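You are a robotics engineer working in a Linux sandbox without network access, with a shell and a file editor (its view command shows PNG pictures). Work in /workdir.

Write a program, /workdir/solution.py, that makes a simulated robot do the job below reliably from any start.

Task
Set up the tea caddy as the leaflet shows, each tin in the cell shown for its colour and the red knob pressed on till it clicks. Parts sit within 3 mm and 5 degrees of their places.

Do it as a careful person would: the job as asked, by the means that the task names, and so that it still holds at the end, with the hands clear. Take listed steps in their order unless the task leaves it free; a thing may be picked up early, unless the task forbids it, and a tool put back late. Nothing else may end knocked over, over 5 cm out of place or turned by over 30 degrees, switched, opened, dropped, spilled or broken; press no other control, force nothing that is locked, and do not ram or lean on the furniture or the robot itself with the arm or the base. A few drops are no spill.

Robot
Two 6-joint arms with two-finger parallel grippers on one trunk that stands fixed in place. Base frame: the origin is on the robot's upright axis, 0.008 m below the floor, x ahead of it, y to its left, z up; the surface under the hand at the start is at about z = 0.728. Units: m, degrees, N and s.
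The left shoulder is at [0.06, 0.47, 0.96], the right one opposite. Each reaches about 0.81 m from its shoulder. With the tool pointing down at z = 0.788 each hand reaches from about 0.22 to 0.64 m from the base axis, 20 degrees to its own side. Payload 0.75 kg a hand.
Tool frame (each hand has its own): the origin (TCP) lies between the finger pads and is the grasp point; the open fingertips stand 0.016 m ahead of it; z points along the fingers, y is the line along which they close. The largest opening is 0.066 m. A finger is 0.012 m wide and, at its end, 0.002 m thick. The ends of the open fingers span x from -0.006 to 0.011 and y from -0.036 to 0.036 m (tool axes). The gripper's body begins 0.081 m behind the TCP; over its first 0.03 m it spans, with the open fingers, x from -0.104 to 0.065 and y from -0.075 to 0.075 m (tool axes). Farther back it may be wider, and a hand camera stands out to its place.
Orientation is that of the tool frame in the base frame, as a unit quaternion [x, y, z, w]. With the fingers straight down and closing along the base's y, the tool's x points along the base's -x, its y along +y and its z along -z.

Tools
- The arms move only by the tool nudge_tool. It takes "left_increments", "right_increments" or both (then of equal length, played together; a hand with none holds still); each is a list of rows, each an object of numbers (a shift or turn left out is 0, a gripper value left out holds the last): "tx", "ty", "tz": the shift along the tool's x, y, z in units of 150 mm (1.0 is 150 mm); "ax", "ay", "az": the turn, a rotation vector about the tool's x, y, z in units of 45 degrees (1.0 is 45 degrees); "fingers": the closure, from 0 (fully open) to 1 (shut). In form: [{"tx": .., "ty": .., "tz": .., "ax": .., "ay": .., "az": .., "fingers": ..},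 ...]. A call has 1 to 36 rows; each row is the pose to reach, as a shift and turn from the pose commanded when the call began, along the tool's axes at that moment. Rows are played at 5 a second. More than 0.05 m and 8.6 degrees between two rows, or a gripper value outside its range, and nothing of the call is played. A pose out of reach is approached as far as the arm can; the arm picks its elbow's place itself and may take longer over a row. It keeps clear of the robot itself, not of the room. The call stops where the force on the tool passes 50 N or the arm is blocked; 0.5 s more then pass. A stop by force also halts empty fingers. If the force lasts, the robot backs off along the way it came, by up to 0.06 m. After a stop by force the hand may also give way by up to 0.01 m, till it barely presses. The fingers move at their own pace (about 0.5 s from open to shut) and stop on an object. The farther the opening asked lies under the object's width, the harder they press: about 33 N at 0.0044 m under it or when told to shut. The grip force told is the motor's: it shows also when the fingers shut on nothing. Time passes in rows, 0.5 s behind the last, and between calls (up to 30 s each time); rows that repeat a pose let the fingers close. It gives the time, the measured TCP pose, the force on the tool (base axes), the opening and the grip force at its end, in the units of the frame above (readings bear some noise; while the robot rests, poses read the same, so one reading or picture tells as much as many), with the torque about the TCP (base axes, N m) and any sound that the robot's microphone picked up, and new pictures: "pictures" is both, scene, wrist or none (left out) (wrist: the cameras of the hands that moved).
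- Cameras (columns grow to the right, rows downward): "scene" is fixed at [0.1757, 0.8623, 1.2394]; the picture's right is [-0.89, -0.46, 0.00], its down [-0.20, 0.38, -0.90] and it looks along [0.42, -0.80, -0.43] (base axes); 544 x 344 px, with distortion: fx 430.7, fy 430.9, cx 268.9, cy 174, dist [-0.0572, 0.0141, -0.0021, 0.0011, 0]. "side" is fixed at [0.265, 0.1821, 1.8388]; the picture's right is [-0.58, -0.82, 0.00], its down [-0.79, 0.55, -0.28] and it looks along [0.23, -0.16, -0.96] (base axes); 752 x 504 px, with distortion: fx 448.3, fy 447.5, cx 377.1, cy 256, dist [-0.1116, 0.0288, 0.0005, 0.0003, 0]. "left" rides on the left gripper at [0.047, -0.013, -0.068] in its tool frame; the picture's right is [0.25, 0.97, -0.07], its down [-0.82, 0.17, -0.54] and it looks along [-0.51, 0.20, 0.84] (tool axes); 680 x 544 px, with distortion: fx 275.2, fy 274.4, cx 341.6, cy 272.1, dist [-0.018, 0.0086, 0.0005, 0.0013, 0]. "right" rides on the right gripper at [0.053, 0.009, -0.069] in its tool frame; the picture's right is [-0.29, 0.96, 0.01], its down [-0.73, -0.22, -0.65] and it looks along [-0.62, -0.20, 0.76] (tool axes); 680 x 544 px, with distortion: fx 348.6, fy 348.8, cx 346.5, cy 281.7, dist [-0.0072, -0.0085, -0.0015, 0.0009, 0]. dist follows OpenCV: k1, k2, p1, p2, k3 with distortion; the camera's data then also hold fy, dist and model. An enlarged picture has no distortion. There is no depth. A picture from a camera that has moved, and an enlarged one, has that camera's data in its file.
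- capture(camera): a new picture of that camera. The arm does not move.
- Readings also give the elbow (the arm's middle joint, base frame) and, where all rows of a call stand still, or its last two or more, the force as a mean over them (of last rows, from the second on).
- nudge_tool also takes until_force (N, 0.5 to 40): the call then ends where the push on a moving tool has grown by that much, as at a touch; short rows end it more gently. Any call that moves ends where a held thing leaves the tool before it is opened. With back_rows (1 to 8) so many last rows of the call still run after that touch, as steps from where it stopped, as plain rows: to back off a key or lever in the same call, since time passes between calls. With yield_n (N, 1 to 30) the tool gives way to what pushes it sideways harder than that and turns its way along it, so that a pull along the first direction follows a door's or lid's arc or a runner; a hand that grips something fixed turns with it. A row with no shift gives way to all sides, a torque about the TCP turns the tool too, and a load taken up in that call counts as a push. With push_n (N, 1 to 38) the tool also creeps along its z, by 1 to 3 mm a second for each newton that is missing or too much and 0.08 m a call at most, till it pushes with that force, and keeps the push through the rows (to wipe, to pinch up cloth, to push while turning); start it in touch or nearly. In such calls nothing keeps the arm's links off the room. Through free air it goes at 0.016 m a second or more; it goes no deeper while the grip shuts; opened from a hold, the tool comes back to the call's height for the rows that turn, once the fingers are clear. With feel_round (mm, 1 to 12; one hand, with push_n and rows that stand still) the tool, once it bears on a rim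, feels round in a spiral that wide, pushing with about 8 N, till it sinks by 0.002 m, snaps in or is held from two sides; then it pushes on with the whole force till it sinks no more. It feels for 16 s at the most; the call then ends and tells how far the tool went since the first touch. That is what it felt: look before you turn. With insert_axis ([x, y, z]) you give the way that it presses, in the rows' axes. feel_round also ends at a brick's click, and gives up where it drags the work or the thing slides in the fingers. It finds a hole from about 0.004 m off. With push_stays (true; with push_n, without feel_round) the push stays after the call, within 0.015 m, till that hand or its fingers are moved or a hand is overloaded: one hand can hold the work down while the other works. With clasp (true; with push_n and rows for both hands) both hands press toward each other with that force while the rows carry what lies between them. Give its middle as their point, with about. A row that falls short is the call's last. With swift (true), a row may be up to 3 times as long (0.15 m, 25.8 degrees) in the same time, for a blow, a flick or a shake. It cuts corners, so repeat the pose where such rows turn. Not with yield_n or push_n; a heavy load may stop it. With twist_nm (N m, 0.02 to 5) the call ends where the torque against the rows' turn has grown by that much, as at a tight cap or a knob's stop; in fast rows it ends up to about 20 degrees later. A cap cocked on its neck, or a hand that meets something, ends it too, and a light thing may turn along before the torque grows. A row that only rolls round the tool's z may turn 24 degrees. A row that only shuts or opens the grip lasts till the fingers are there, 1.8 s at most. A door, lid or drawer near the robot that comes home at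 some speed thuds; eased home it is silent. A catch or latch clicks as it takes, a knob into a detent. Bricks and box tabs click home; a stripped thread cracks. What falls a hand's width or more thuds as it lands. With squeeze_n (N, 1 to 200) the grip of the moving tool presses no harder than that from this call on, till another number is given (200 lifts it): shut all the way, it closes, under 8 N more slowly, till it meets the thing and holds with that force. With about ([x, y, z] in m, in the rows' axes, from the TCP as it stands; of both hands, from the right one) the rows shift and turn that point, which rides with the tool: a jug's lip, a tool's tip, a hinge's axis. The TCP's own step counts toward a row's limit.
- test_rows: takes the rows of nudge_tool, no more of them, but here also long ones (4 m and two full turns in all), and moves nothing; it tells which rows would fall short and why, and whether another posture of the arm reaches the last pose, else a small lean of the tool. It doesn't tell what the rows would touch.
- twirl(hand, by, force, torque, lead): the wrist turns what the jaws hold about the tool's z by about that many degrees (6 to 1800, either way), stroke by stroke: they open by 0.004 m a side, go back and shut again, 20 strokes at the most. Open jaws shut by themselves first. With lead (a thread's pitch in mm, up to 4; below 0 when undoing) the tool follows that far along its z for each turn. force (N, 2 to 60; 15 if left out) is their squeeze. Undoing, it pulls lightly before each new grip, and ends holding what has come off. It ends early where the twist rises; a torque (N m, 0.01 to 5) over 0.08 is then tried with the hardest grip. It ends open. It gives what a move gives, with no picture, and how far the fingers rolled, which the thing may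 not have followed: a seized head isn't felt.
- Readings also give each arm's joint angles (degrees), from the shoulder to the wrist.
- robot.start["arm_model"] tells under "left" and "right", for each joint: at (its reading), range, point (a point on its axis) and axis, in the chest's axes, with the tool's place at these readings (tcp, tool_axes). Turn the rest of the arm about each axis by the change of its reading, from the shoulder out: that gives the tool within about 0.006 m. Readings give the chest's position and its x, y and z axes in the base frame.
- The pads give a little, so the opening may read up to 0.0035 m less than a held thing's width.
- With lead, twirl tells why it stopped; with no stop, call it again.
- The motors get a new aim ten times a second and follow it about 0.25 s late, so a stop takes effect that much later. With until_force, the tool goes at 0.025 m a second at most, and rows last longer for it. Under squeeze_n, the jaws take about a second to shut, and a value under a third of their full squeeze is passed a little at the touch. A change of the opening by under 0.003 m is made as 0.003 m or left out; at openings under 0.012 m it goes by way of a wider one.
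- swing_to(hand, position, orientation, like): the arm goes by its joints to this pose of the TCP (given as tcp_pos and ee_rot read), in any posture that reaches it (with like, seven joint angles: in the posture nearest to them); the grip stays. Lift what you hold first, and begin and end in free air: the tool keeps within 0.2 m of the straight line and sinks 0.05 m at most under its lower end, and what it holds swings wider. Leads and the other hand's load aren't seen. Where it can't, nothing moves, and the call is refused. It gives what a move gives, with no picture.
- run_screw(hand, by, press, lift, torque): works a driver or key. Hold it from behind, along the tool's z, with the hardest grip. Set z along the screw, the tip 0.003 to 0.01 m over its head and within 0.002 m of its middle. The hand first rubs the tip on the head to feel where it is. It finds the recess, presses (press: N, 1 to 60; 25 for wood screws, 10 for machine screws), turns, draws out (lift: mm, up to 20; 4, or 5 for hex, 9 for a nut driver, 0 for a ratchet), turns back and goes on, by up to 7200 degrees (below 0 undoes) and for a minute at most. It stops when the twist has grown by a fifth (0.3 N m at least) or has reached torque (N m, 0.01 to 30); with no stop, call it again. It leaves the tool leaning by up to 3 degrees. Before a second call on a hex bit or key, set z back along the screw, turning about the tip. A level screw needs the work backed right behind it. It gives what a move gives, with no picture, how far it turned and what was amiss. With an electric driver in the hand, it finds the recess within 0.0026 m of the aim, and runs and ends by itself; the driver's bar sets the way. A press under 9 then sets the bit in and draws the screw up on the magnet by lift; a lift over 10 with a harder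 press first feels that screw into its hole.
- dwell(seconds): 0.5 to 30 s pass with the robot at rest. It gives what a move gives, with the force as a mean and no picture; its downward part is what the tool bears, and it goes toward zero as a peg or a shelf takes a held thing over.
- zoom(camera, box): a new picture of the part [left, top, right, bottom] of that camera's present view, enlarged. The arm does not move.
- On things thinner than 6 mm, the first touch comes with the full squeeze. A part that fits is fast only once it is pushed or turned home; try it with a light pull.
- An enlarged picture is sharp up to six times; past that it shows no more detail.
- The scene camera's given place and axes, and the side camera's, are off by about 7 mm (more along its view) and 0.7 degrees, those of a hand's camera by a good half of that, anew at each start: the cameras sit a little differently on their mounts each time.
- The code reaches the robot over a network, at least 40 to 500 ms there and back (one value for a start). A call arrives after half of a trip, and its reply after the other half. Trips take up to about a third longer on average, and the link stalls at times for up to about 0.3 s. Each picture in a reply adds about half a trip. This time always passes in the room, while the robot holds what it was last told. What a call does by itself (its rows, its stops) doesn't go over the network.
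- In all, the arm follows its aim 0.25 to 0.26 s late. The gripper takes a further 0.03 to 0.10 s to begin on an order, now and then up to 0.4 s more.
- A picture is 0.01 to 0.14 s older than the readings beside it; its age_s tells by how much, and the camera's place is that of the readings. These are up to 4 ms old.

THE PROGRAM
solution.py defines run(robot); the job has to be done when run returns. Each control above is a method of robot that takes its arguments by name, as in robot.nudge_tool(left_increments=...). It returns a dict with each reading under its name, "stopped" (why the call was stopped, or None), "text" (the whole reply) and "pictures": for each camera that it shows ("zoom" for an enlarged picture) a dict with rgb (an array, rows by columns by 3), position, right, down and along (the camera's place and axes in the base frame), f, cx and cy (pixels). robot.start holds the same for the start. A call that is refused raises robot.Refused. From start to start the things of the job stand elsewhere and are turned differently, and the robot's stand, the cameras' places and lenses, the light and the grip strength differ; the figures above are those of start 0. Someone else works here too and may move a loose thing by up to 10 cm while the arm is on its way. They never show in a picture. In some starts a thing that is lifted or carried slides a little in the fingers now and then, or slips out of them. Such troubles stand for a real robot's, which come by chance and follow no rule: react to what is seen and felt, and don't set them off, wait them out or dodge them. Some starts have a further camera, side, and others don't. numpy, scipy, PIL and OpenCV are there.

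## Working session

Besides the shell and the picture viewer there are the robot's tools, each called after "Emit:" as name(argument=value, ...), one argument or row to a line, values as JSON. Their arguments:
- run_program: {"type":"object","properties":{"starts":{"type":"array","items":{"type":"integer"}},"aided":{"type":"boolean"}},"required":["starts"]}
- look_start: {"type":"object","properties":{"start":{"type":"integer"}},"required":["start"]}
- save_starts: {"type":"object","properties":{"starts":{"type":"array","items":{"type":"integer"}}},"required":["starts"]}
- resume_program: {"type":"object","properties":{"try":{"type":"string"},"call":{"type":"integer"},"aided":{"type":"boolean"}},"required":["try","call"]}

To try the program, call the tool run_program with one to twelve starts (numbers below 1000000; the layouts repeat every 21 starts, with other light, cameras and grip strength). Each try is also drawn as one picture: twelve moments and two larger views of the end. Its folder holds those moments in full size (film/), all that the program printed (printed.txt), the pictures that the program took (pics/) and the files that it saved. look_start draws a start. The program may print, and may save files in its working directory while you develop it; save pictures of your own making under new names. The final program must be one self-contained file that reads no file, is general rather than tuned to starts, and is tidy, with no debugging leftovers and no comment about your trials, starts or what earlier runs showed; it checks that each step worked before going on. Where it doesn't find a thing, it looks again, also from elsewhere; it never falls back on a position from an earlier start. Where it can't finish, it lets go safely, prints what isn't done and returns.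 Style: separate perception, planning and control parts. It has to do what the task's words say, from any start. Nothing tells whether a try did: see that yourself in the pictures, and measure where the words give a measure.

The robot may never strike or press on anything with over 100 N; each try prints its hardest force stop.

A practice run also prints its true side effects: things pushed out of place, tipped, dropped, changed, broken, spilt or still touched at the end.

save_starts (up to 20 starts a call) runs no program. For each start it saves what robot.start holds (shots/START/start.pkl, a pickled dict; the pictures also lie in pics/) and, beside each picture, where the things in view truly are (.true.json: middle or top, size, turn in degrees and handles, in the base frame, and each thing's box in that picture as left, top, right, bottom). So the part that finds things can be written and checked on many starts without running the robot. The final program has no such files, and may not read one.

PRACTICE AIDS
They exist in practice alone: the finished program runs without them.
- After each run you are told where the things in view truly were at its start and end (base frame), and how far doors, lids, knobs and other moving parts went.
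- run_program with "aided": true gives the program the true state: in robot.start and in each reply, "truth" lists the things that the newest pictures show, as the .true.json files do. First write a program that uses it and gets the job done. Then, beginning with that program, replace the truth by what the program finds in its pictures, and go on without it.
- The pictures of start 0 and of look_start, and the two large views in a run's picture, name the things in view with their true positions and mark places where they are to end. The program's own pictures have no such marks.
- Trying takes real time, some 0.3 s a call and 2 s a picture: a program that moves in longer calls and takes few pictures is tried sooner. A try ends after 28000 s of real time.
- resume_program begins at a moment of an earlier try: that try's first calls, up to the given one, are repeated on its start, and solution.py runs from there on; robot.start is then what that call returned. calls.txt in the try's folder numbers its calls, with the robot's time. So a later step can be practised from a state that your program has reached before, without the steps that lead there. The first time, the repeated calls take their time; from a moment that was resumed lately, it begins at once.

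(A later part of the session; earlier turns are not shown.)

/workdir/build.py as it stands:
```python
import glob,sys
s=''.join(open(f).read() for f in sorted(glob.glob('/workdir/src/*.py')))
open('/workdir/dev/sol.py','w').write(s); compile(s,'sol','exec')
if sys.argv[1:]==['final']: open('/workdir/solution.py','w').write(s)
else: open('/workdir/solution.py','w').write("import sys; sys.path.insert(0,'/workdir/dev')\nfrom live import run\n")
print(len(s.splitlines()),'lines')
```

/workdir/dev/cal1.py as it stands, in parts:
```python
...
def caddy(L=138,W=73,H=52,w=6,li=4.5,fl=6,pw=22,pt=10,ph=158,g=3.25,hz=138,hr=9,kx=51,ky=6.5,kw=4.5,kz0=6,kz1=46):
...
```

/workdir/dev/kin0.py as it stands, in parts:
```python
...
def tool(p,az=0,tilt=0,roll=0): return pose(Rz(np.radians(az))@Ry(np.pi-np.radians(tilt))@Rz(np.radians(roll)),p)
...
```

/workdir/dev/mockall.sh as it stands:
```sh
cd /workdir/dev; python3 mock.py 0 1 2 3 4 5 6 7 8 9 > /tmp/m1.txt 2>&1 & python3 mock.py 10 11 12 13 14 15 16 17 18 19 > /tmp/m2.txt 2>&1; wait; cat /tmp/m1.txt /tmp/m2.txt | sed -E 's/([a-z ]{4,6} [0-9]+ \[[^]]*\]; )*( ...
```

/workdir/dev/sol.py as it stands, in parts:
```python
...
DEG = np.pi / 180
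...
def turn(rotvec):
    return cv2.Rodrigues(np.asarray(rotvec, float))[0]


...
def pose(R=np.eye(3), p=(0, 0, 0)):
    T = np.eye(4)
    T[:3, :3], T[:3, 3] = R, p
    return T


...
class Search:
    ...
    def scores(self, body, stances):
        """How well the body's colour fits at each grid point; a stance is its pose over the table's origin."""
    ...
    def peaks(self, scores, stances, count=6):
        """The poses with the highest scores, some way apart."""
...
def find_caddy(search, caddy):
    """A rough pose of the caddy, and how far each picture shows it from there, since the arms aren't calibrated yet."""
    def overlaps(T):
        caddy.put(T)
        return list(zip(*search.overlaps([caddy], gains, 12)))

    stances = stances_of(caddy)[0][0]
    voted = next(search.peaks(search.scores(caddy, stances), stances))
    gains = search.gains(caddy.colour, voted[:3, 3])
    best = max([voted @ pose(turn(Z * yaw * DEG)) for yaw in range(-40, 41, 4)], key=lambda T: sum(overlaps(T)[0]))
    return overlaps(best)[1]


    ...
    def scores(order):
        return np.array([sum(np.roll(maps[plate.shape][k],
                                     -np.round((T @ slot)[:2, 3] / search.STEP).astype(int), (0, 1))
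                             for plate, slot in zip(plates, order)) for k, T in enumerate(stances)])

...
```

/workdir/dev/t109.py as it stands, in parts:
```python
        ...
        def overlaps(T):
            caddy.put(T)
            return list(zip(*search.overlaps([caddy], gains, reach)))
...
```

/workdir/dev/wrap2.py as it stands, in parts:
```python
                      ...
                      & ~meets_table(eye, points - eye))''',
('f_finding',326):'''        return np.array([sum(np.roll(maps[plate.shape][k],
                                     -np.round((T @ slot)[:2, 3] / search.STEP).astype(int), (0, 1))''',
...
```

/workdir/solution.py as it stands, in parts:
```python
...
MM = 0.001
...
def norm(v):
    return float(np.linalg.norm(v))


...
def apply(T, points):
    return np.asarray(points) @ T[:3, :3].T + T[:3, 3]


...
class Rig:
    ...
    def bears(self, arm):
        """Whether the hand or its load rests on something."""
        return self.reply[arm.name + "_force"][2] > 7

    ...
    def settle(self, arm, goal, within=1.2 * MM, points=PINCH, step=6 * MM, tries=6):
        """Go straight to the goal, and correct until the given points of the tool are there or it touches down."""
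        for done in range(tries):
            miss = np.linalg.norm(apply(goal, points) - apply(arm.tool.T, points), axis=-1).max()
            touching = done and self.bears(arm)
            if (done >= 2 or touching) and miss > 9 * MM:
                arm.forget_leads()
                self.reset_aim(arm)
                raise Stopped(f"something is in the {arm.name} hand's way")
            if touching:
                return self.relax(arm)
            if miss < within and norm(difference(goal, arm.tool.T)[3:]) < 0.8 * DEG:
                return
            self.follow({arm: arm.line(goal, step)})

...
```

```bash
cd /workdir && PYTHONPATH=. python3 - <<'EOF'
from dev.ed import *
sub('f_finding','''    voted = next(search.peaks(search.scores(caddy, stances), stances))
    gains = search.gains(caddy.colour, voted[:3, 3])
    best = max([voted @ pose(turn(Z * yaw * DEG)) for yaw in range(-40, 41, 4)], key=lambda T: sum(overlaps(T)[0]))
    return overlaps(best)[1]
''','''    voted = list(search.peaks(search.scores(caddy, stances), stances))
    gains = search.gains(caddy.colour, voted[0][:3, 3])
    poses = [T @ pose(turn(Z * yaw * DEG)) for T in voted for yaw in range(-40, 41, 4)]
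    return overlaps(max(poses, key=lambda T: sum(overlaps(T)[0])))[1]
''')
EOF
sed -n 1,160p src/i_control.py; sed -n 215,300p src/i_control.py; grep -l "hand's way" runs/05*/printed.txt runs/05*/log.txt
```

```text
# =============================================================================
# Control: moving soft joints that have friction
# =============================================================================

FRICTION = np.array([0.24, 0.6, 0.36, 0.12, 0.04, 0.25]) * DEG   # how far a joint trails its aim
DROOP = np.array([0, 2.3, 1.7, 0, 0, 0]) * DEG                   # per metre of the weight's lever
FINEST = np.array([0.05, 0.07, 0.1, 0.1, 0, 0.15]) * DEG         # smaller corrections are left out
STIFFNESS = np.array([43, 265, 227, 78, 37, 10.4])                # N m per radian
LEARNING = np.array([0.5, 0.6, 0.5, 0.3, 0.2, 0.3])
MOST_ROWS = 36


class Stopped(Trouble):
    """The robot ended a move early."""


def row_between(A, B):
    step = difference(A, B) / np.repeat([0.15, 45 * DEG], 3)
    return dict(zip(("tx", "ty", "tz", "ax", "ay", "az"), map(float, step)))


class Arm(Limb):
    """A limb with its motors' aim, and the leads of that aim at which each joint starts to move."""

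    def __init__(self, name, start):
        chain = Chain(name, start)
        super().__init__(chain, chain.read(start), start[name + "_gripper_width"])
        self.name, self.held, self.taken, self.exit = name, None, None, None
        self.aim, self.heading = self.neutral(self.q), np.zeros(6)
        self.forget_leads()

    def forget_leads(self):
        self.leads = {sign: sign * FRICTION for sign in (-1, 1)}

    def grips(self, thickness):
        return max(thickness - 5 * MM, 1.2 * MM) < self.width < thickness + 4 * MM

    def neutral(self, q):
        return q - DROOP * self.chain.levers(q)

    def slack_aim(self):
        return self.neutral(self.q) + (self.leads[1] + self.leads[-1]) / 2

    def pressing_aim(self, force, point=PINCH, q=None):
        """The aim at which the tool, with the joints at q, presses with this force."""
        q = self.q if q is None else q
        bend = self.chain.jacobian(q + self.chain.error(q), point)[:3].T @ force / STIFFNESS
        slack = (self.leads[1] - self.leads[-1]) / 2
        return self.neutral(q) + self.leads[-1] + slack + bend + np.clip(2 * bend, -slack, slack)

    def adopt_trim(self):
        self.trim = inverse(self.chain.forward(self.q + self.chain.error(self.q))) @ self.tool.local

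    def line(self, goal, step=6 * MM):
        """Joint readings along the straight way to the goal."""
        poses = [T @ inverse(self.trim) for T in steps_between(self.tool.T, goal, step)]
        if self.chain.strain(poses[-1]) > 1.25:
            raise Trouble(f"the {self.name} hand can't reach its place")
        return [self.chain.readings_for(T) for T in poses]

    def aims_for(self, path):
        """The motors' aims that draw the joints along a path of readings; the first takes up the slack."""
        aims, aim, resting = [], self.aim, self.q
        self.heading = np.zeros(6)
        for q in path:
            moves = np.abs(q - resting) > FINEST
            lead = np.where(q > resting, self.leads[1], self.leads[-1])
            if not aims:
                aims.append(np.where(moves & ((q > resting) != (aim > self.neutral(resting) + lead)),
                                     self.neutral(resting) + lead, aim))
            self.heading = np.where(moves, np.sign(q - resting), self.heading)
            aim, resting = np.where(moves, self.neutral(q) + lead, aim), np.where(moves, q, resting)
            aims.append(aim)
        return aims

    def in_rows(self, aims):
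        """The aims, with more between them where a step is too long for one row."""
        rows = []
        for a, b in zip([self.aim, *aims], aims):
            step = difference(self.chain.forward(a), self.chain.forward(b))
            rows += list(np.linspace(a, b, int(max(norm(step[:3]) / 0.046, norm(step[3:]) / (8 * DEG))) + 2)[1:])
        return rows

    def learn(self):
        """After a move through free air, correct the leads by those that the joints needed."""
        expected = np.where(self.heading > 0, self.leads[1], self.leads[-1])
        surprise = np.clip(self.aim - self.neutral(self.q) - expected, -DEG, DEG) * np.abs(self.heading) * LEARNING
        for sign in (-1, 1):
            self.leads[sign] = self.leads[sign] + surprise * np.where(self.heading == sign, 1, [0.4] * 3 + [1] * 3)
        width = np.clip(self.leads[1] - self.leads[-1], FRICTION, 3.5 * FRICTION)
        middle = np.clip((self.leads[1] + self.leads[-1]) / 2, -2 * DEG, 2 * DEG)
        self.leads = {sign: middle + sign * width / 2 for sign in (-1, 1)}


class Rig:
    """Both arms, and all the calls that move them."""

    def __init__(self, robot):
        self.robot, self.reply, self.clicks = robot, robot.start, 0
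        self.arms = self.left, self.right = [Arm(name, robot.start) for name in ("left", "right")]

    def other(self, arm):
        return self.right if arm is self.left else self.left

    def bears(self, arm):
        """Whether the hand or its load rests on something."""
        return self.reply[arm.name + "_force"][2] > 7

    def _call(self, control, **arguments):
        try:
            self.reply = reply = control(**arguments)
        except self.robot.Refused as refusal:
            raise Stopped(str(refusal)) from refusal
        self.clicks += any(sound in reply["text"] for sound in ("snap", "click"))
        for arm in self.arms:
            arm.q, arm.width = arm.chain.read(reply), reply[arm.name + "_gripper_width"]
            arm.place()

    def reset_aim(self, arm, aim=None):
        """Give the arm an absolute aim, so that later rows count from a known pose."""
        aim = arm.slack_aim() if aim is None else aim
        T = arm.chain.forward(aim)
        try:
            self._call(self.robot.swing_to, hand=arm.name, position=T[:3, 3].tolist(),
                       orientation=Rotation.from_matrix(T[:3, :3]).as_quat().tolist(),
                       like=list(map(float, self.reply[arm.name + "_joint angles"])))
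            arm.aim = aim
        except Stopped:
            arm.aim = arm.q   # where the robot leaves it after a stop or a release

    def play(self, aims, widths=None):
        """Send each arm's aims as rows, with the fingers' opening where one is given."""
        aims = {arm: arm.in_rows(path) for arm, path in aims.items()}
        count = max(map(len, aims.values()))
        for first in range(0, count, MOST_ROWS):
            rows, ends = {}, {}
            for arm, path in aims.items():
                part = [path[min(k, len(path) - 1)] for k in range(first, min(first + MOST_ROWS, count))]
                grip = {"fingers": float(np.clip(1 - widths[arm] / OPENING, 0, 1))} if arm in (widths or {}) else {}
                origin, ends[arm] = arm.chain.forward(arm.aim), part[-1]
                rows[arm.name + "_increments"] = [{**row_between(origin, arm.chain.forward(q)), **grip} for q in part]
            self._call(self.robot.nudge_tool, **rows)
            for arm, aim in ends.items():
                arm.aim = aim
            why = self.reply["stopped"] or ("out of reach" in self.reply["text"] and "a pose was out of reach")
            if why:
                for arm in self.arms:
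                    self.reset_aim(arm)
                raise Stopped(why)

    def follow(self, paths, widths=None):
        """Move through free air along paths of joint readings."""
        self.play({arm: arm.aims_for(path) for arm, path in paths.items()}, widths)
        for arm in paths:
            if not self.bears(arm):
                arm.learn()

    def settle(self, arm, goal, within=1.2 * MM, points=PINCH, step=6 * MM, tries=6):
        self.play({arm: list(np.linspace(arm.aim, aim, rows + 1)[1:]) for arm, aim in aims.items()})
runs/054_start349/printed.txt
runs/054_start354/printed.txt
runs/058_start328/printed.txt
runs/058_start328/log.txt
```

```bash
cd /workdir && grep -n -B14 -A3 "hand's way" runs/058_start328/log.txt | cut -c1-190; cat runs/054_start354/printed.txt
```

```text
312-266 434s    . grip l 2 [287.0 -1.7 760.8] over [0.6 -0.9 1.4] w 13.0 F [0.1 1.3 -0.1]
313-268 437s    . move_by l 7 [287.1 -1.8 805.7] over [2.3 -4.6 11.5] w 13.0 F [-1.1 0.4 -2.6]
314-271 437s   fit trial | caddy 681 0.88 [0.2 0.1 -0.0 -0.0 0.0 0.0] | long divider 92 0.83 [-0.6 0.1 -0.5 0.1 -0.0 0.1] | hand  [0.2 -0.1 -0.4 -0.0 0.1 -0.0] | hand  [0.3 -0.1 -0.2 0.0 -0.
315-271 437s SEATED long divider [-0.6 0.1 -0.5 0.1 -0.0 0.1]
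316-272 440s CHECKPOINT 5
317-272 440s SLOT_IN card
318-273 444s    . move_by l 17 [285.8 -2.0 931.9] over [2.2 -1.3 11.5] w 13.0 F [-0.7 0.1 -2.5]
319-274 448s    . travel l 17 [616.5 266.7 874.2] over [0.9 -3.9 -4.8] w 13.0 F [-8.8 1.6 0.8]
320-275 448s   fit trial | card 56 0.71 [0.1 0.7 0.2 -0.5 0.0 -0.2] | hand  [0.1 -0.3 0.0 0.0 0.0 -0.1]
321-275 448s   rackgone 162 140 0.76 [0.7 -0.0 0.2 0.0 -0.0 0.0]
322-276 450s    . settle l 3 [617.9 261.7 872.0] over [-0.3 -4.3 -4.3] w 13.0 F [-8.4 2.9 0.1]
323-276 450s   settle 1 [0.5 0.8 -2.0] [-0.1 0.1 0.0]
324-277 452s    . settle l 8 [617.1 261.5 830.8] over [-3.7 -3.4 -8.8] w 13.0 F [1.0 -0.5 1.3]
325-278 454s    . settle l 2 [621.5 259.5 843.4] over [-0.2 -3.3 5.5] w 13.0 F [-1.2 1.3 -0.6]
326:279 455s PRINT 279 Trouble: something is in the left hand's way. settle<reach_for<pick<fetch<slot
327-279 455s RECOVER card
328-280 457s    . move_by l 6 [620.2 260.0 873.8] over [1.4 -0.8 8.4] w 13.0 F [-3.8 1.0 -1.8]
329-280 457s REVIEW card
Trouble: something is in the right hand's way.
The caddy is set up, and the knob has clicked.
```

```bash
cd /workdir && PYTHONPATH=. python3 - <<'EOF'
from dev.ed import *
sub('i_control','''        for done in range(tries):
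            miss = np.linalg.norm(apply(goal, points) - apply(arm.tool.T, points), axis=-1).max()
            touching = done and self.bears(arm)
            if (done >= 2 or touching) and miss > 9 * MM:
''','''        far_off = 0
        for done in range(tries):
            miss = np.linalg.norm(apply(goal, points) - apply(arm.tool.T, points), axis=-1).max()
            far_off, touching = far_off + 1 if miss > 9 * MM else 0, done and self.bears(arm)
            if far_off > (0 if touching else 2):
''')
EOF
python3 build.py >/dev/null; (bash dev/mockall.sh 2>&1 | tail -25); cp bak/solution_054.py solution.py
```

```text
## 0 l 47 lean 21 r 21 lean 0 DONE 373 sim 833s calls 373 cpu 20s
## 1 l 38 lean 14 r 17 lean 0 DONE 411 sim 926s calls 411 cpu 22s
## 2 l 46 lean 21 r 22 lean 0 DONE 384 sim 846s calls 384 cpu 20s
## 3 l 24 lean 14 r 19 lean 0 DONE 395 sim 839s calls 395 cpu 22s
## 4 l 25 lean 0 r 23 lean 0 DONE 397 sim 854s calls 397 cpu 19s
## 5 l 52 lean 28 r 26 lean 0 DONE 398 sim 850s calls 398 cpu 20s
## 6 l 42 lean 21 r 25 lean 0 DONE 413 sim 890s calls 413 cpu 24s
## 7 l 26 lean 21 r 25 lean 10 DONE 393 sim 863s calls 393 cpu 24s
## 8 l 45 lean 28 r 22 lean 0 DONE 409 sim 873s calls 409 cpu 20s
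## 9 l 18 lean 7 r 26 lean 0 DONE 392 sim 850s calls 392 cpu 20s
## 10 l 34 lean 21 r 25 lean 0 DONE 388 sim 815s calls 388 cpu 20s
## 11 l 34 lean 14 r 30 lean 0 DONE 401 sim 856s calls 401 cpu 20s
## 12 l 45 lean 21 r 18 lean 0 DONE 389 sim 829s calls 389 cpu 19s
## 13 l 41 lean 28 r 23 lean 0 DONE 399 sim 855s calls 399 cpu 19s
## 14 l 22 lean 7 r 26 lean 0 DONE 390 sim 829s calls 390 cpu 21s
## 15 l 41 lean 21 r 23 lean 0 DONE 385 sim 840s calls 385 cpu 21s
## 16 l 34 lean 21 r 20 lean 0 DONE 395 sim 842s calls 395 cpu 22s
## 17 9  caddy unseen. take<pick<slide<bring_caddy<prep| GAVE UP sim 23s calls 12 cpu 3s
## 18 l 35 lean 21 r 24 lean 0 DONE 397 sim 847s calls 397 cpu 21s
## 19 l 24 lean 7 r 26 lean 0 DONE 391 sim 824s calls 391 cpu 22s
```

```bash
cd /workdir && cp -r src bak/20 && cat dev/plan.json && python3 build.py
```

```text
{}
3167 lines
```

Emit:
run_program(
  starts=[360,361,362,363,364,365,366,367,368,369,370,371],
  aided=true,
)

```text
start 360: the program ran to its end; ended at 1546 s after 848 calls; force stops 0; side effects: none; picture: runs/059_start360/film.png
truly, at the start (base frame, m): tea caddy middle [0.598, 0.06, 0.79], turned -105.0 degrees; short divider middle [0.495, 0.379, 0.745], turned -82.0 degrees; short divider middle [0.533, 0.378, 0.745], turned -82.0 degrees; short divider middle [0.568, 0.4, 0.745], turned -82.0 degrees; long divider middle [0.607, 0.388, 0.745], turned -82.0 degrees; tea menu card middle [0.644, 0.394, 0.778], turned -82.0 degrees; assam tea tin middle [0.612, -0.118, 0.757], turned -117.0 degrees; green tea tin middle [0.391, -0.284, 0.757], turned -118.0 degrees; chamomile tea tin middle [0.484, -0.337, 0.757], turned -111.0 degrees; mint tea tin middle [0.523, -0.252, 0.757], turned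 -150.0 degrees; rooibos tea tin middle [0.471, -0.094, 0.757], turned -99.0 degrees; berry tea tin middle [0.613, -0.269, 0.757], turned -126.0 degrees; jasmine tea tin middle [0.637, -0.378, 0.757], turned -136.0 degrees; chai tea tin middle [0.344, -0.161, 0.757], turned -119.0 degrees; caddy handle middle [0.463, 0.111, 0.739], turned -7.0 degrees; handle knob middle [0.434, -0.161, 0.727], turned -106.0 degrees
truly, at the end (base frame, m): tea caddy middle [0.304, 0.022, 0.79], turned -90.0 degrees; short divider middle [0.298, -0.039, 0.745], turned -180.0 degrees; short divider middle [0.298, 0.022, 0.745], turned 0.0 degrees; short divider middle [0.298, 0.083, 0.745], turned -180.0 degrees; long divider middle [0.298, 0.023, 0.745], turned -90.0 degrees; tea menu card middle [0.37, 0.023, 0.799], turned -90.0 degrees; assam tea tin middle [0.269, 0.115, 0.764], turned -88.0 degrees; green tea tin middle [0.268, 0.052, 0.764], turned -103.0 degrees; chamomile tea tin middle [0.269, -0.008, 0.764], turned -81.0 degrees; mint tea tin middle [0.267, -0.069, 0.764], turned 135.0 degrees; rooibos tea tin middle [0.328, 0.114, 0.764], turned -174.0 degrees; berry tea tin middle [0.329, 0.052, 0.764], turned -111.0 degrees; jasmine tea tin middle [0.328, -0.007, 0.764], turned -137.0 degrees; chai tea tin middle [0.329, -0.07, 0.764], turned -118.0 degrees; caddy handle middle [0.298, 0.019, 0.842], turned 0.0 degrees; handle knob middle [0.298, 0.171, 0.842], turned 180.0 degrees
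487  red tin unseen. track<size_up<reach_for<pick<fet| DONE 844 JUDGE n=16 worst red tin 2.5 tinbelief 1.4

start 361: the program ran to its end; ended at 1251 s after 872 calls; force stops 0; side effects: none; picture: runs/059_start361/film.png
truly, at the start (base frame, m): tea caddy middle [0.621, 0.12, 0.812], turned -84.0 degrees; short divider middle [0.427, 0.394, 0.761], turned -72.0 degrees; short divider middle [0.467, 0.406, 0.761], turned -72.0 degrees; short divider middle [0.507, 0.419, 0.761], turned -72.0 degrees; long divider middle [0.547, 0.432, 0.761], turned -72.0 degrees; tea menu card middle [0.587, 0.445, 0.799], turned -72.0 degrees; assam tea tin middle [0.576, -0.214, 0.774], turned -131.0 degrees; green tea tin middle [0.718, -0.123, 0.774], turned -73.0 degrees; chamomile tea tin middle [0.652, -0.341, 0.774], turned -43.0 degrees; mint tea tin middle [0.612, -0.104, 0.774], turned -100.0 degrees; rooibos tea tin middle [0.672, -0.252, 0.774], turned -87.0 degrees; berry tea tin middle [0.494, -0.326, 0.774], turned -74.0 degrees; jasmine tea tin middle [0.423, -0.168, 0.774], turned -101.0 degrees; chai tea tin middle [0.751, -0.238, 0.774], turned -110.0 degrees; caddy handle middle [0.478, 0.102, 0.755], turned -1.0 degrees; handle knob middle [0.366, 0.022, 0.741], turned -112.0 degrees
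truly, at the end (base frame, m): tea caddy middle [0.303, 0.019, 0.812], turned -90.0 degrees; short divider middle [0.297, -0.049, 0.761], turned 180.0 degrees; short divider middle [0.297, 0.02, 0.761], turned 0.0 degrees; short divider middle [0.298, 0.088, 0.761], turned 180.0 degrees; long divider middle [0.297, 0.019, 0.761], turned -90.0 degrees; tea menu card middle [0.377, 0.018, 0.822], turned -90.0 degrees; assam tea tin middle [0.265, 0.123, 0.783], turned -101.0 degrees; green tea tin middle [0.264, 0.053, 0.783], turned -44.0 degrees; chamomile tea tin middle [0.264, -0.014, 0.783], turned 2.0 degrees; mint tea tin middle [0.263, -0.081, 0.783], turned 139.0 degrees; rooibos tea tin middle [0.332, 0.122, 0.783], turned -57.0 degrees; berry tea tin middle [0.332, 0.055, 0.783], turned -59.0 degrees; jasmine tea tin middle [0.332, -0.014, 0.783], turned -114.0 degrees; chai tea tin middle [0.331, -0.083, 0.783], turned 40.0 degrees; caddy handle middle [0.297, 0.016, 0.87], turned 0.0 degrees; handle knob middle [0.298, 0.186, 0.87], turned 0.0 degrees
45  white tin unseen. track<size_up<reach_for<pick<fet| 557 a pose was out of reach. play<follow<settle<reach_for<pic| DONE 868 JUDGE n=16 worst knob 2.1 tinbelief 0.7

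start 362: the program ran to its end; ended at 1269 s after 910 calls; force stops 0; side effects: none; picture: runs/059_start362/film.png
truly, at the start (base frame, m): tea caddy middle [0.595, 0.037, 0.805], turned -85.0 degrees; short divider middle [0.477, 0.41, 0.756], turned -97.0 degrees; short divider middle [0.516, 0.405, 0.756], turned -97.0 degrees; short divider middle [0.556, 0.395, 0.756], turned -96.0 degrees; long divider middle [0.596, 0.392, 0.756], turned -98.0 degrees; tea menu card middle [0.636, 0.39, 0.792], turned -97.0 degrees; assam tea tin middle [0.576, -0.336, 0.768], turned -106.0 degrees; green tea tin middle [0.69, -0.16, 0.768], turned -83.0 degrees; chamomile tea tin middle [0.703, -0.347, 0.768], turned -98.0 degrees; mint tea tin middle [0.605, -0.151, 0.768], turned -124.0 degrees; rooibos tea tin middle [0.52, -0.19, 0.768], turned -90.0 degrees; berry tea tin middle [0.47, -0.251, 0.768], turned -32.0 degrees; jasmine tea tin middle [0.385, -0.266, 0.768], turned -161.0 degrees; chai tea tin middle [0.542, -0.263, 0.768], turned -109.0 degrees; caddy handle middle [0.432, 0.097, 0.75], turned -2.0 degrees; handle knob middle [0.397, -0.116, 0.736], turned -109.0 degrees
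truly, at the end (base frame, m): tea caddy middle [0.285, 0.031, 0.805], turned -90.0 degrees; short divider middle [0.279, -0.034, 0.756], turned 180.0 degrees; short divider middle [0.279, 0.032, 0.756], turned 0.0 degrees; short divider middle [0.279, 0.097, 0.756], turned 0.0 degrees; long divider middle [0.279, 0.032, 0.756], turned -90.0 degrees; tea menu card middle [0.355, 0.031, 0.814], turned -91.0 degrees; assam tea tin middle [0.247, 0.129, 0.777], turned 29.0 degrees; green tea tin middle [0.247, 0.064, 0.777], turned -24.0 degrees; chamomile tea tin middle [0.247, -0.001, 0.777], turned -161.0 degrees; mint tea tin middle [0.247, -0.066, 0.777], turned 147.0 degrees; rooibos tea tin middle [0.313, 0.13, 0.777], turned -60.0 degrees; berry tea tin middle [0.313, 0.064, 0.777], turned -28.0 degrees; jasmine tea tin middle [0.312, -0.001, 0.777], turned -161.0 degrees; chai tea tin middle [0.312, -0.065, 0.777], turned 132.0 degrees; caddy handle middle [0.278, 0.028, 0.86], turned 180.0 degrees; handle knob middle [0.279, 0.191, 0.86], turned 0.0 degrees
234 DROP play<follow<move_by<withdraw<fet| 412 DROP play<follow<move_by<withdraw<fet| 703 DROP play<follow<move_by<withdraw<fet| DONE 906 JUDGE n=16 worst black tin 1.4 tinbelief 1.0

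start 363: the program ran to its end; ended at 1325 s after 944 calls; force stops 0; side effects: none; picture: runs/059_start363/film.png
truly, at the start (base frame, m): tea caddy middle [0.565, -0.02, 0.805], turned -99.0 degrees; short divider middle [0.404, 0.379, 0.759], turned -117.0 degrees; short divider middle [0.439, 0.362, 0.759], turned -117.0 degrees; short divider middle [0.473, 0.344, 0.759], turned -117.0 degrees; long divider middle [0.508, 0.327, 0.759], turned -117.0 degrees; tea menu card middle [0.542, 0.31, 0.793], turned -117.0 degrees; assam tea tin middle [0.347, -0.175, 0.771], turned -133.0 degrees; green tea tin middle [0.63, -0.3, 0.771], turned -49.0 degrees; chamomile tea tin middle [0.712, -0.195, 0.771], turned -31.0 degrees; mint tea tin middle [0.525, -0.331, 0.771], turned -112.0 degrees; rooibos tea tin middle [0.649, -0.236, 0.771], turned -80.0 degrees; berry tea tin middle [0.613, -0.376, 0.771], turned -86.0 degrees; jasmine tea tin middle [0.454, -0.314, 0.771], turned -98.0 degrees; chai tea tin middle [0.724, -0.335, 0.771], turned -79.0 degrees; caddy handle middle [0.432, 0.038, 0.753], turned -7.0 degrees; handle knob middle [0.398, -0.194, 0.74], turned -94.0 degrees
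truly, at the end (base frame, m): tea caddy middle [0.29, 0.017, 0.805], turned -90.0 degrees; short divider middle [0.285, -0.046, 0.759], turned 1.0 degrees; short divider middle [0.284, 0.017, 0.759], turned -179.0 degrees; short divider middle [0.284, 0.079, 0.759], turned -179.0 degrees; long divider middle [0.285, 0.016, 0.759], turned -90.0 degrees; tea menu card middle [0.358, 0.016, 0.814], turned -90.0 degrees; assam tea tin middle [0.254, 0.111, 0.778], turned 63.0 degrees; green tea tin middle [0.253, 0.046, 0.778], turned -18.0 degrees; chamomile tea tin middle [0.254, -0.014, 0.778], turned 29.0 degrees; mint tea tin middle [0.254, -0.079, 0.778], turned -172.0 degrees; rooibos tea tin middle [0.314, 0.11, 0.778], turned -95.0 degrees; berry tea tin middle [0.315, 0.05, 0.778], turned -71.0 degrees; jasmine tea tin middle [0.316, -0.015, 0.778], turned 97.0 degrees; chai tea tin middle [0.316, -0.077, 0.778], turned 117.0 degrees; caddy handle middle [0.284, 0.013, 0.859], turned -180.0 degrees; handle knob middle [0.283, 0.17, 0.859], turned 0.0 degrees
445  black tin unseen. track<size_up<reach_for<pick<fet| DONE 940 JUDGE n=16 worst purple tin 1.9 tinbelief 1.1

start 364: the program ran to its end; ended at 1544 s after 919 calls; force stops 0; side effects: none; picture: runs/059_start364/film.png
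truly, at the start (base frame, m): tea caddy middle [0.582, 0.062, 0.786], turned -76.0 degrees; short divider middle [0.405, 0.376, 0.741], turned -101.0 degrees; short divider middle [0.441, 0.369, 0.741], turned -101.0 degrees; short divider middle [0.477, 0.358, 0.741], turned -102.0 degrees; long divider middle [0.514, 0.354, 0.741], turned -101.0 degrees; tea menu card middle [0.55, 0.347, 0.774], turned -101.0 degrees; assam tea tin middle [0.546, -0.196, 0.752], turned -123.0 degrees; green tea tin middle [0.58, -0.391, 0.752], turned -59.0 degrees; chamomile tea tin middle [0.682, -0.277, 0.752], turned -85.0 degrees; mint tea tin middle [0.638, -0.408, 0.752], turned -60.0 degrees; rooibos tea tin middle [0.585, -0.303, 0.752], turned -97.0 degrees; berry tea tin middle [0.365, -0.263, 0.752], turned -41.0 degrees; jasmine tea tin middle [0.633, -0.198, 0.752], turned -125.0 degrees; chai tea tin middle [0.493, -0.287, 0.752], turned -93.0 degrees; caddy handle middle [0.405, 0.023, 0.735], turned 176.0 degrees; handle knob middle [0.428, -0.155, 0.723], turned -73.0 degrees
truly, at the end (base frame, m): tea caddy middle [0.277, 0.021, 0.786], turned -90.0 degrees; short divider middle [0.272, -0.039, 0.741], turned 0.0 degrees; short divider middle [0.272, 0.021, 0.741], turned 0.0 degrees; short divider middle [0.272, 0.081, 0.741], turned -180.0 degrees; long divider middle [0.272, 0.022, 0.741], turned -90.0 degrees; tea menu card middle [0.342, 0.02, 0.794], turned -90.0 degrees; assam tea tin middle [0.241, 0.112, 0.76], turned 148.0 degrees; green tea tin middle [0.243, 0.051, 0.76], turned -29.0 degrees; chamomile tea tin middle [0.241, -0.01, 0.76], turned -25.0 degrees; mint tea tin middle [0.243, -0.069, 0.76], turned -105.0 degrees; rooibos tea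 tin middle [0.301, 0.113, 0.76], turned -52.0 degrees; berry tea tin middle [0.303, 0.053, 0.76], turned -86.0 degrees; jasmine tea tin middle [0.303, -0.007, 0.76], turned -110.0 degrees; chai tea tin middle [0.303, -0.07, 0.76], turned 147.0 degrees; caddy handle middle [0.271, 0.018, 0.837], turned -180.0 degrees; handle knob middle [0.27, 0.168, 0.837], turned 0.0 degrees
DONE 915 JUDGE n=16 worst knob 2.3 tinbelief 0.7

start 365: the program ran to its end; ended at 1140 s after 790 calls; force stops 0; side effects: none; picture: runs/059_start365/film.png
truly, at the start (base frame, m): tea caddy middle [0.622, 0.097, 0.792], turned -103.0 degrees; short divider middle [0.49, 0.427, 0.742], turned -106.0 degrees; short divider middle [0.53, 0.42, 0.742], turned -106.0 degrees; short divider middle [0.57, 0.409, 0.742], turned -106.0 degrees; long divider middle [0.609, 0.397, 0.742], turned -106.0 degrees; tea menu card middle [0.648, 0.386, 0.779], turned -106.0 degrees; assam tea tin middle [0.635, -0.176, 0.755], turned -114.0 degrees; green tea tin middle [0.561, -0.371, 0.755], turned -126.0 degrees; chamomile tea tin middle [0.431, -0.365, 0.755], turned -81.0 degrees; mint tea tin middle [0.434, -0.249, 0.755], turned -101.0 degrees; rooibos tea tin middle [0.725, -0.151, 0.755], turned -72.0 degrees; berry tea tin middle [0.737, -0.247, 0.755], turned -76.0 degrees; jasmine tea tin middle [0.549, -0.249, 0.755], turned -123.0 degrees; chai tea tin middle [0.624, -0.247, 0.755], turned -89.0 degrees; caddy handle middle [0.468, 0.136, 0.736], turned 177.0 degrees; handle knob middle [0.57, -0.154, 0.722], turned -85.0 degrees
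truly, at the end (base frame, m): tea caddy middle [0.303, 0.02, 0.792], turned -90.0 degrees; short divider middle [0.298, -0.046, 0.742], turned 0.0 degrees; short divider middle [0.298, 0.021, 0.742], turned -180.0 degrees; short divider middle [0.298, 0.087, 0.742], turned -180.0 degrees; long divider middle [0.298, 0.02, 0.742], turned 90.0 degrees; tea menu card middle [0.375, 0.021, 0.801], turned -90.0 degrees; assam tea tin middle [0.265, 0.121, 0.763], turned -84.0 degrees; green tea tin middle [0.265, 0.054, 0.763], turned -81.0 degrees; chamomile tea tin middle [0.265, -0.013, 0.763], turned -51.0 degrees; mint tea tin middle [0.264, -0.078, 0.763], turned -176.0 degrees; rooibos tea tin middle [0.331, 0.121, 0.763], turned -102.0 degrees; berry tea tin middle [0.331, 0.054, 0.763], turned -61.0 degrees; jasmine tea tin middle [0.332, -0.012, 0.763], turned -123.0 degrees; chai tea tin middle [0.332, -0.079, 0.763], turned 91.0 degrees; caddy handle middle [0.297, 0.017, 0.849], turned -180.0 degrees; handle knob middle [0.296, 0.183, 0.849], turned 0.0 degrees
DONE 786 JUDGE n=16 worst teal tin 1.6 tinbelief 0.7

start 366: the program ran to its end; ended at 1240 s after 785 calls; force stops 0; side effects: none; picture: runs/059_start366/film.png
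truly, at the start (base frame, m): tea caddy middle [0.579, -0.058, 0.797], turned -88.0 degrees; short divider middle [0.513, 0.28, 0.746], turned -74.0 degrees; short divider middle [0.554, 0.291, 0.746], turned -74.0 degrees; short divider middle [0.594, 0.303, 0.746], turned -74.0 degrees; long divider middle [0.634, 0.315, 0.746], turned -74.0 degrees; tea menu card middle [0.675, 0.326, 0.783], turned -74.0 degrees; assam tea tin middle [0.403, -0.461, 0.759], turned -131.0 degrees; green tea tin middle [0.663, -0.379, 0.759], turned -148.0 degrees; chamomile tea tin middle [0.36, -0.304, 0.759], turned -60.0 degrees; mint tea tin middle [0.569, -0.262, 0.759], turned -103.0 degrees; rooibos tea tin middle [0.444, -0.201, 0.759], turned -94.0 degrees; berry tea tin middle [0.487, -0.465, 0.759], turned -81.0 degrees; jasmine tea tin middle [0.72, -0.225, 0.759], turned -110.0 degrees; chai tea tin middle [0.52, -0.361, 0.759], turned -109.0 degrees; caddy handle middle [0.418, 0.016, 0.739], turned -169.0 degrees; handle knob middle [0.434, -0.285, 0.725], turned -94.0 degrees
truly, at the end (base frame, m): tea caddy middle [0.278, 0.002, 0.797], turned -91.0 degrees; short divider middle [0.271, -0.066, 0.746], turned 179.0 degrees; short divider middle [0.272, 0.002, 0.746], turned -1.0 degrees; short divider middle [0.273, 0.071, 0.746], turned 179.0 degrees; long divider middle [0.272, 0.002, 0.746], turned 89.0 degrees; tea menu card middle [0.352, 0.002, 0.806], turned -91.0 degrees; assam tea tin middle [0.241, 0.106, 0.767], turned 80.0 degrees; green tea tin middle [0.238, 0.037, 0.767], turned -14.0 degrees; chamomile tea tin middle [0.237, -0.031, 0.767], turned -45.0 degrees; mint tea tin middle [0.237, -0.1, 0.767], turned -163.0 degrees; rooibos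 tea tin middle [0.308, 0.105, 0.767], turned -49.0 degrees; berry tea tin middle [0.306, 0.036, 0.767], turned -51.0 degrees; jasmine tea tin middle [0.306, -0.033, 0.767], turned -110.0 degrees; chai tea tin middle [0.305, -0.1, 0.767], turned 146.0 degrees; caddy handle middle [0.271, -0.001, 0.855], turned -1.0 degrees; handle knob middle [0.274, 0.17, 0.855], turned 179.0 degrees
DONE 781 JUDGE n=16 worst red tin 1.8 tinbelief 1.0

start 367: the program ran to its end; ended at 1074 s after 755 calls; force stops 0; side effects: none; picture: runs/059_start367/film.png
truly, at the start (base frame, m): tea caddy middle [0.558, 0.011, 0.8], turned -119.0 degrees; short divider middle [0.395, 0.334, 0.752], turned -83.0 degrees; short divider middle [0.434, 0.339, 0.752], turned -83.0 degrees; short divider middle [0.472, 0.344, 0.752], turned -83.0 degrees; long divider middle [0.511, 0.349, 0.752], turned -83.0 degrees; tea menu card middle [0.55, 0.354, 0.787], turned -83.0 degrees; assam tea tin middle [0.67, -0.401, 0.765], turned -102.0 degrees; green tea tin middle [0.499, -0.416, 0.765], turned -111.0 degrees; chamomile tea tin middle [0.515, -0.206, 0.765], turned -66.0 degrees; mint tea tin middle [0.392, -0.436, 0.765], turned -91.0 degrees; rooibos tea tin middle [0.341, -0.201, 0.765], turned -129.0 degrees; berry tea tin middle [0.509, -0.309, 0.765], turned -57.0 degrees; jasmine tea tin middle [0.656, -0.235, 0.765], turned -112.0 degrees; chai tea tin middle [0.601, -0.322, 0.765], turned -68.0 degrees; caddy handle middle [0.412, 0.067, 0.746], turned 164.0 degrees; handle knob middle [0.423, -0.188, 0.733], turned -114.0 degrees
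truly, at the end (base frame, m): tea caddy middle [0.275, 0.02, 0.8], turned -91.0 degrees; short divider middle [0.268, -0.043, 0.752], turned 179.0 degrees; short divider middle [0.27, 0.02, 0.752], turned -1.0 degrees; short divider middle [0.271, 0.084, 0.752], turned -1.0 degrees; long divider middle [0.27, 0.02, 0.752], turned -91.0 degrees; tea menu card middle [0.343, 0.017, 0.808], turned -91.0 degrees; assam tea tin middle [0.24, 0.118, 0.772], turned -43.0 degrees; green tea tin middle [0.238, 0.053, 0.772], turned -68.0 degrees; chamomile tea tin middle [0.239, -0.011, 0.772], turned -51.0 degrees; mint tea tin middle [0.236, -0.074, 0.772], turned -138.0 degrees; rooibos tea tin middle [0.304, 0.115, 0.772], turned -174.0 degrees; berry tea tin middle [0.303, 0.052, 0.772], turned 136.0 degrees; jasmine tea tin middle [0.302, -0.013, 0.772], turned -84.0 degrees; chai tea tin middle [0.299, -0.077, 0.772], turned -158.0 degrees; caddy handle middle [0.269, 0.017, 0.854], turned 179.0 degrees; handle knob middle [0.273, 0.175, 0.854], turned 179.0 degrees
DONE 751 JUDGE n=16 worst rod 3.3 tinbelief 0.8

start 368: the program ran to its end; ended at 1761 s after 1051 calls; force stops 0; side effects: none; picture: runs/059_start368/film.png
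truly, at the start (base frame, m): tea caddy middle [0.617, 0.07, 0.802], turned -84.0 degrees; short divider middle [0.451, 0.394, 0.751], turned -63.0 degrees; short divider middle [0.489, 0.413, 0.751], turned -63.0 degrees; short divider middle [0.526, 0.432, 0.751], turned -63.0 degrees; long divider middle [0.564, 0.452, 0.751], turned -63.0 degrees; tea menu card middle [0.601, 0.471, 0.788], turned -63.0 degrees; assam tea tin middle [0.447, -0.298, 0.764], turned -131.0 degrees; green tea tin middle [0.653, -0.339, 0.764], turned -111.0 degrees; chamomile tea tin middle [0.753, -0.227, 0.764], turned -58.0 degrees; mint tea tin middle [0.379, -0.19, 0.764], turned -98.0 degrees; rooibos tea tin middle [0.584, -0.221, 0.764], turned -52.0 degrees; berry tea tin middle [0.693, -0.133, 0.764], turned -88.0 degrees; jasmine tea tin middle [0.662, -0.246, 0.764], turned -100.0 degrees; chai tea tin middle [0.544, -0.128, 0.764], turned -79.0 degrees; caddy handle middle [0.43, 0.053, 0.744], turned -159.0 degrees; handle knob middle [0.464, -0.196, 0.73], turned -116.0 degrees
truly, at the end (base frame, m): tea caddy middle [0.28, -0.001, 0.802], turned -91.0 degrees; short divider middle [0.273, -0.07, 0.751], turned 179.0 degrees; short divider middle [0.273, -0.001, 0.751], turned -1.0 degrees; short divider middle [0.275, 0.068, 0.751], turned -1.0 degrees; long divider middle [0.273, -0.002, 0.751], turned -91.0 degrees; tea menu card middle [0.356, -0.003, 0.812], turned -91.0 degrees; assam tea tin middle [0.242, 0.103, 0.772], turned 46.0 degrees; green tea tin middle [0.239, 0.034, 0.772], turned -94.0 degrees; chamomile tea tin middle [0.239, -0.035, 0.772], turned -14.0 degrees; mint tea tin middle [0.238, -0.104, 0.772], turned 173.0 degrees; rooibos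 tea tin middle [0.31, 0.101, 0.772], turned -36.0 degrees; berry tea tin middle [0.308, 0.033, 0.772], turned -88.0 degrees; jasmine tea tin middle [0.308, -0.035, 0.772], turned -70.0 degrees; chai tea tin middle [0.307, -0.106, 0.772], turned 161.0 degrees; caddy handle middle [0.274, -0.005, 0.861], turned 179.0 degrees; handle knob middle [0.277, 0.167, 0.861], turned -1.0 degrees
45  teal tin unseen. track<size_up<reach_for<pick<fet| DONE 1047 JUDGE n=16 worst card 2.5 tinbelief 1.0

start 369: the program ran to its end; ended at 1523 s after 851 calls; force stops 0; side effects: none; picture: runs/059_start369/film.png
truly, at the start (base frame, m): tea caddy middle [0.597, -0.041, 0.808], turned -93.0 degrees; short divider middle [0.448, 0.277, 0.756], turned -79.0 degrees; short divider middle [0.49, 0.285, 0.756], turned -79.0 degrees; short divider middle [0.532, 0.293, 0.756], turned -79.0 degrees; long divider middle [0.574, 0.3, 0.756], turned -79.0 degrees; tea menu card middle [0.616, 0.308, 0.794], turned -79.0 degrees; assam tea tin middle [0.501, -0.354, 0.77], turned -121.0 degrees; green tea tin middle [0.492, -0.47, 0.77], turned -83.0 degrees; chamomile tea tin middle [0.487, -0.268, 0.77], turned -84.0 degrees; mint tea tin middle [0.698, -0.383, 0.77], turned -106.0 degrees; rooibos tea tin middle [0.299, -0.291, 0.77], turned -77.0 degrees; berry tea tin middle [0.627, -0.272, 0.77], turned -113.0 degrees; jasmine tea tin middle [0.408, -0.341, 0.77], turned -135.0 degrees; chai tea tin middle [0.738, -0.315, 0.77], turned -96.0 degrees; caddy handle middle [0.418, 0.001, 0.75], turned 171.0 degrees; handle knob middle [0.428, -0.228, 0.736], turned -87.0 degrees
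truly, at the end (base frame, m): tea caddy middle [0.286, 0.017, 0.808], turned -91.0 degrees; short divider middle [0.279, -0.053, 0.756], turned 179.0 degrees; short divider middle [0.28, 0.017, 0.756], turned -1.0 degrees; short divider middle [0.282, 0.086, 0.756], turned -1.0 degrees; long divider middle [0.28, 0.016, 0.756], turned 89.0 degrees; tea menu card middle [0.361, 0.014, 0.818], turned -91.0 degrees; assam tea tin middle [0.247, 0.121, 0.778], turned -61.0 degrees; green tea tin middle [0.247, 0.053, 0.778], turned -39.0 degrees; chamomile tea tin middle [0.246, -0.018, 0.778], turned -93.0 degrees; mint tea tin middle [0.243, -0.087, 0.778], turned 163.0 degrees; rooibos tea tin middle [0.318, 0.121, 0.778], turned 102.0 degrees; berry tea tin middle [0.316, 0.05, 0.778], turned -39.0 degrees; jasmine tea tin middle [0.314, -0.019, 0.778], turned -120.0 degrees; chai tea tin middle [0.312, -0.088, 0.778], turned 39.0 degrees; caddy handle middle [0.279, 0.013, 0.868], turned 179.0 degrees; handle knob middle [0.283, 0.187, 0.868], turned -1.0 degrees
360 DROP play<follow<travel<hover<fetch<l| 532 DROP play<follow<travel<hover<fetch<l| 552 DROP play<follow<move_by<withdraw<fet| 592 DROP play<follow<travel<hover<fetch<l| DONE 847 JUDGE n=16 worst orange tin 1.9 tinbelief 1.4

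start 370: the program ran to its end; ended at 1207 s after 776 calls; force stops 0; side effects: none; picture: runs/059_start370/film.png
truly, at the start (base frame, m): tea caddy middle [0.585, -0.05, 0.79], turned -116.0 degrees; short divider middle [0.475, 0.318, 0.741], turned -104.0 degrees; short divider middle [0.514, 0.308, 0.741], turned -104.0 degrees; short divider middle [0.553, 0.299, 0.741], turned -104.0 degrees; long divider middle [0.592, 0.289, 0.741], turned -104.0 degrees; tea menu card middle [0.631, 0.279, 0.776], turned -104.0 degrees; assam tea tin middle [0.52, -0.409, 0.753], turned -142.0 degrees; green tea tin middle [0.703, -0.281, 0.753], turned -81.0 degrees; chamomile tea tin middle [0.344, -0.242, 0.753], turned -92.0 degrees; mint tea tin middle [0.636, -0.251, 0.753], turned -83.0 degrees; rooibos tea tin middle [0.537, -0.326, 0.753], turned -81.0 degrees; berry tea tin middle [0.396, -0.426, 0.753], turned -92.0 degrees; jasmine tea tin middle [0.596, -0.451, 0.753], turned -107.0 degrees; chai tea tin middle [0.698, -0.354, 0.753], turned -107.0 degrees; caddy handle middle [0.452, 0.005, 0.735], turned 165.0 degrees; handle knob middle [0.543, -0.263, 0.721], turned -74.0 degrees
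truly, at the end (base frame, m): tea caddy middle [0.297, 0.02, 0.79], turned -90.0 degrees; short divider middle [0.291, -0.045, 0.741], turned 180.0 degrees; short divider middle [0.292, 0.02, 0.741], turned 0.0 degrees; short divider middle [0.291, 0.086, 0.741], turned 0.0 degrees; long divider middle [0.291, 0.02, 0.741], turned 90.0 degrees; tea menu card middle [0.367, 0.02, 0.799], turned -90.0 degrees; assam tea tin middle [0.259, 0.119, 0.761], turned -94.0 degrees; green tea tin middle [0.258, 0.053, 0.761], turned 69.0 degrees; chamomile tea tin middle [0.259, -0.012, 0.761], turned -93.0 degrees; mint tea tin middle [0.258, -0.078, 0.761], turned -160.0 degrees; rooibos tea tin middle [0.325, 0.118, 0.761], turned -17.0 degrees; berry tea tin middle [0.325, 0.054, 0.761], turned 104.0 degrees; jasmine tea tin middle [0.325, -0.013, 0.761], turned -73.0 degrees; chai tea tin middle [0.324, -0.077, 0.761], turned 118.0 degrees; caddy handle middle [0.291, 0.017, 0.845], turned 180.0 degrees; handle knob middle [0.291, 0.181, 0.845], turned 0.0 degrees
DONE 772 JUDGE n=16 worst purple tin 1.7 tinbelief 1.3

start 371: the program ran to its end; ended at 1443 s after 973 calls; force stops 0; side effects: none; picture: runs/059_start371/film.png
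truly, at the start (base frame, m): tea caddy middle [0.588, -0.034, 0.805], turned -101.0 degrees; short divider middle [0.4, 0.203, 0.759], turned -64.0 degrees; short divider middle [0.432, 0.226, 0.759], turned -64.0 degrees; short divider middle [0.466, 0.243, 0.759], turned -64.0 degrees; long divider middle [0.501, 0.26, 0.759], turned -64.0 degrees; tea menu card middle [0.535, 0.276, 0.793], turned -64.0 degrees; assam tea tin middle [0.385, -0.289, 0.771], turned -103.0 degrees; green tea tin middle [0.627, -0.341, 0.771], turned -106.0 degrees; chamomile tea tin middle [0.354, -0.346, 0.771], turned -105.0 degrees; mint tea tin middle [0.621, -0.273, 0.771], turned -126.0 degrees; rooibos tea tin middle [0.648, -0.453, 0.771], turned -114.0 degrees; berry tea tin middle [0.499, -0.358, 0.771], turned -79.0 degrees; jasmine tea tin middle [0.53, -0.294, 0.771], turned -102.0 degrees; chai tea tin middle [0.56, -0.453, 0.771], turned -107.0 degrees; caddy handle middle [0.412, -0.065, 0.753], turned 172.0 degrees; handle knob middle [0.528, -0.212, 0.74], turned -84.0 degrees
truly, at the end (base frame, m): tea caddy middle [0.286, 0.021, 0.805], turned -90.0 degrees; short divider middle [0.28, -0.041, 0.759], turned 180.0 degrees; short divider middle [0.281, 0.021, 0.759], turned 0.0 degrees; short divider middle [0.281, 0.084, 0.759], turned 0.0 degrees; long divider middle [0.28, 0.022, 0.759], turned 90.0 degrees; tea menu card middle [0.354, 0.02, 0.814], turned -90.0 degrees; assam tea tin middle [0.25, 0.115, 0.778], turned -73.0 degrees; green tea tin middle [0.25, 0.052, 0.778], turned 36.0 degrees; chamomile tea tin middle [0.25, -0.01, 0.778], turned -91.0 degrees; mint tea tin middle [0.25, -0.072, 0.778], turned 174.0 degrees; rooibos tea tin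 middle [0.313, 0.115, 0.778], turned -56.0 degrees; berry tea tin middle [0.312, 0.052, 0.778], turned 41.0 degrees; jasmine tea tin middle [0.312, -0.01, 0.778], turned -87.0 degrees; chai tea tin middle [0.312, -0.071, 0.778], turned 167.0 degrees; caddy handle middle [0.28, 0.018, 0.859], turned 180.0 degrees; handle knob middle [0.28, 0.174, 0.859], turned 0.0 degrees
613 DROP play<follow<travel<hover<fetch<l| DONE 969 JUDGE n=16 worst card 1.7 tinbelief 1.3
```

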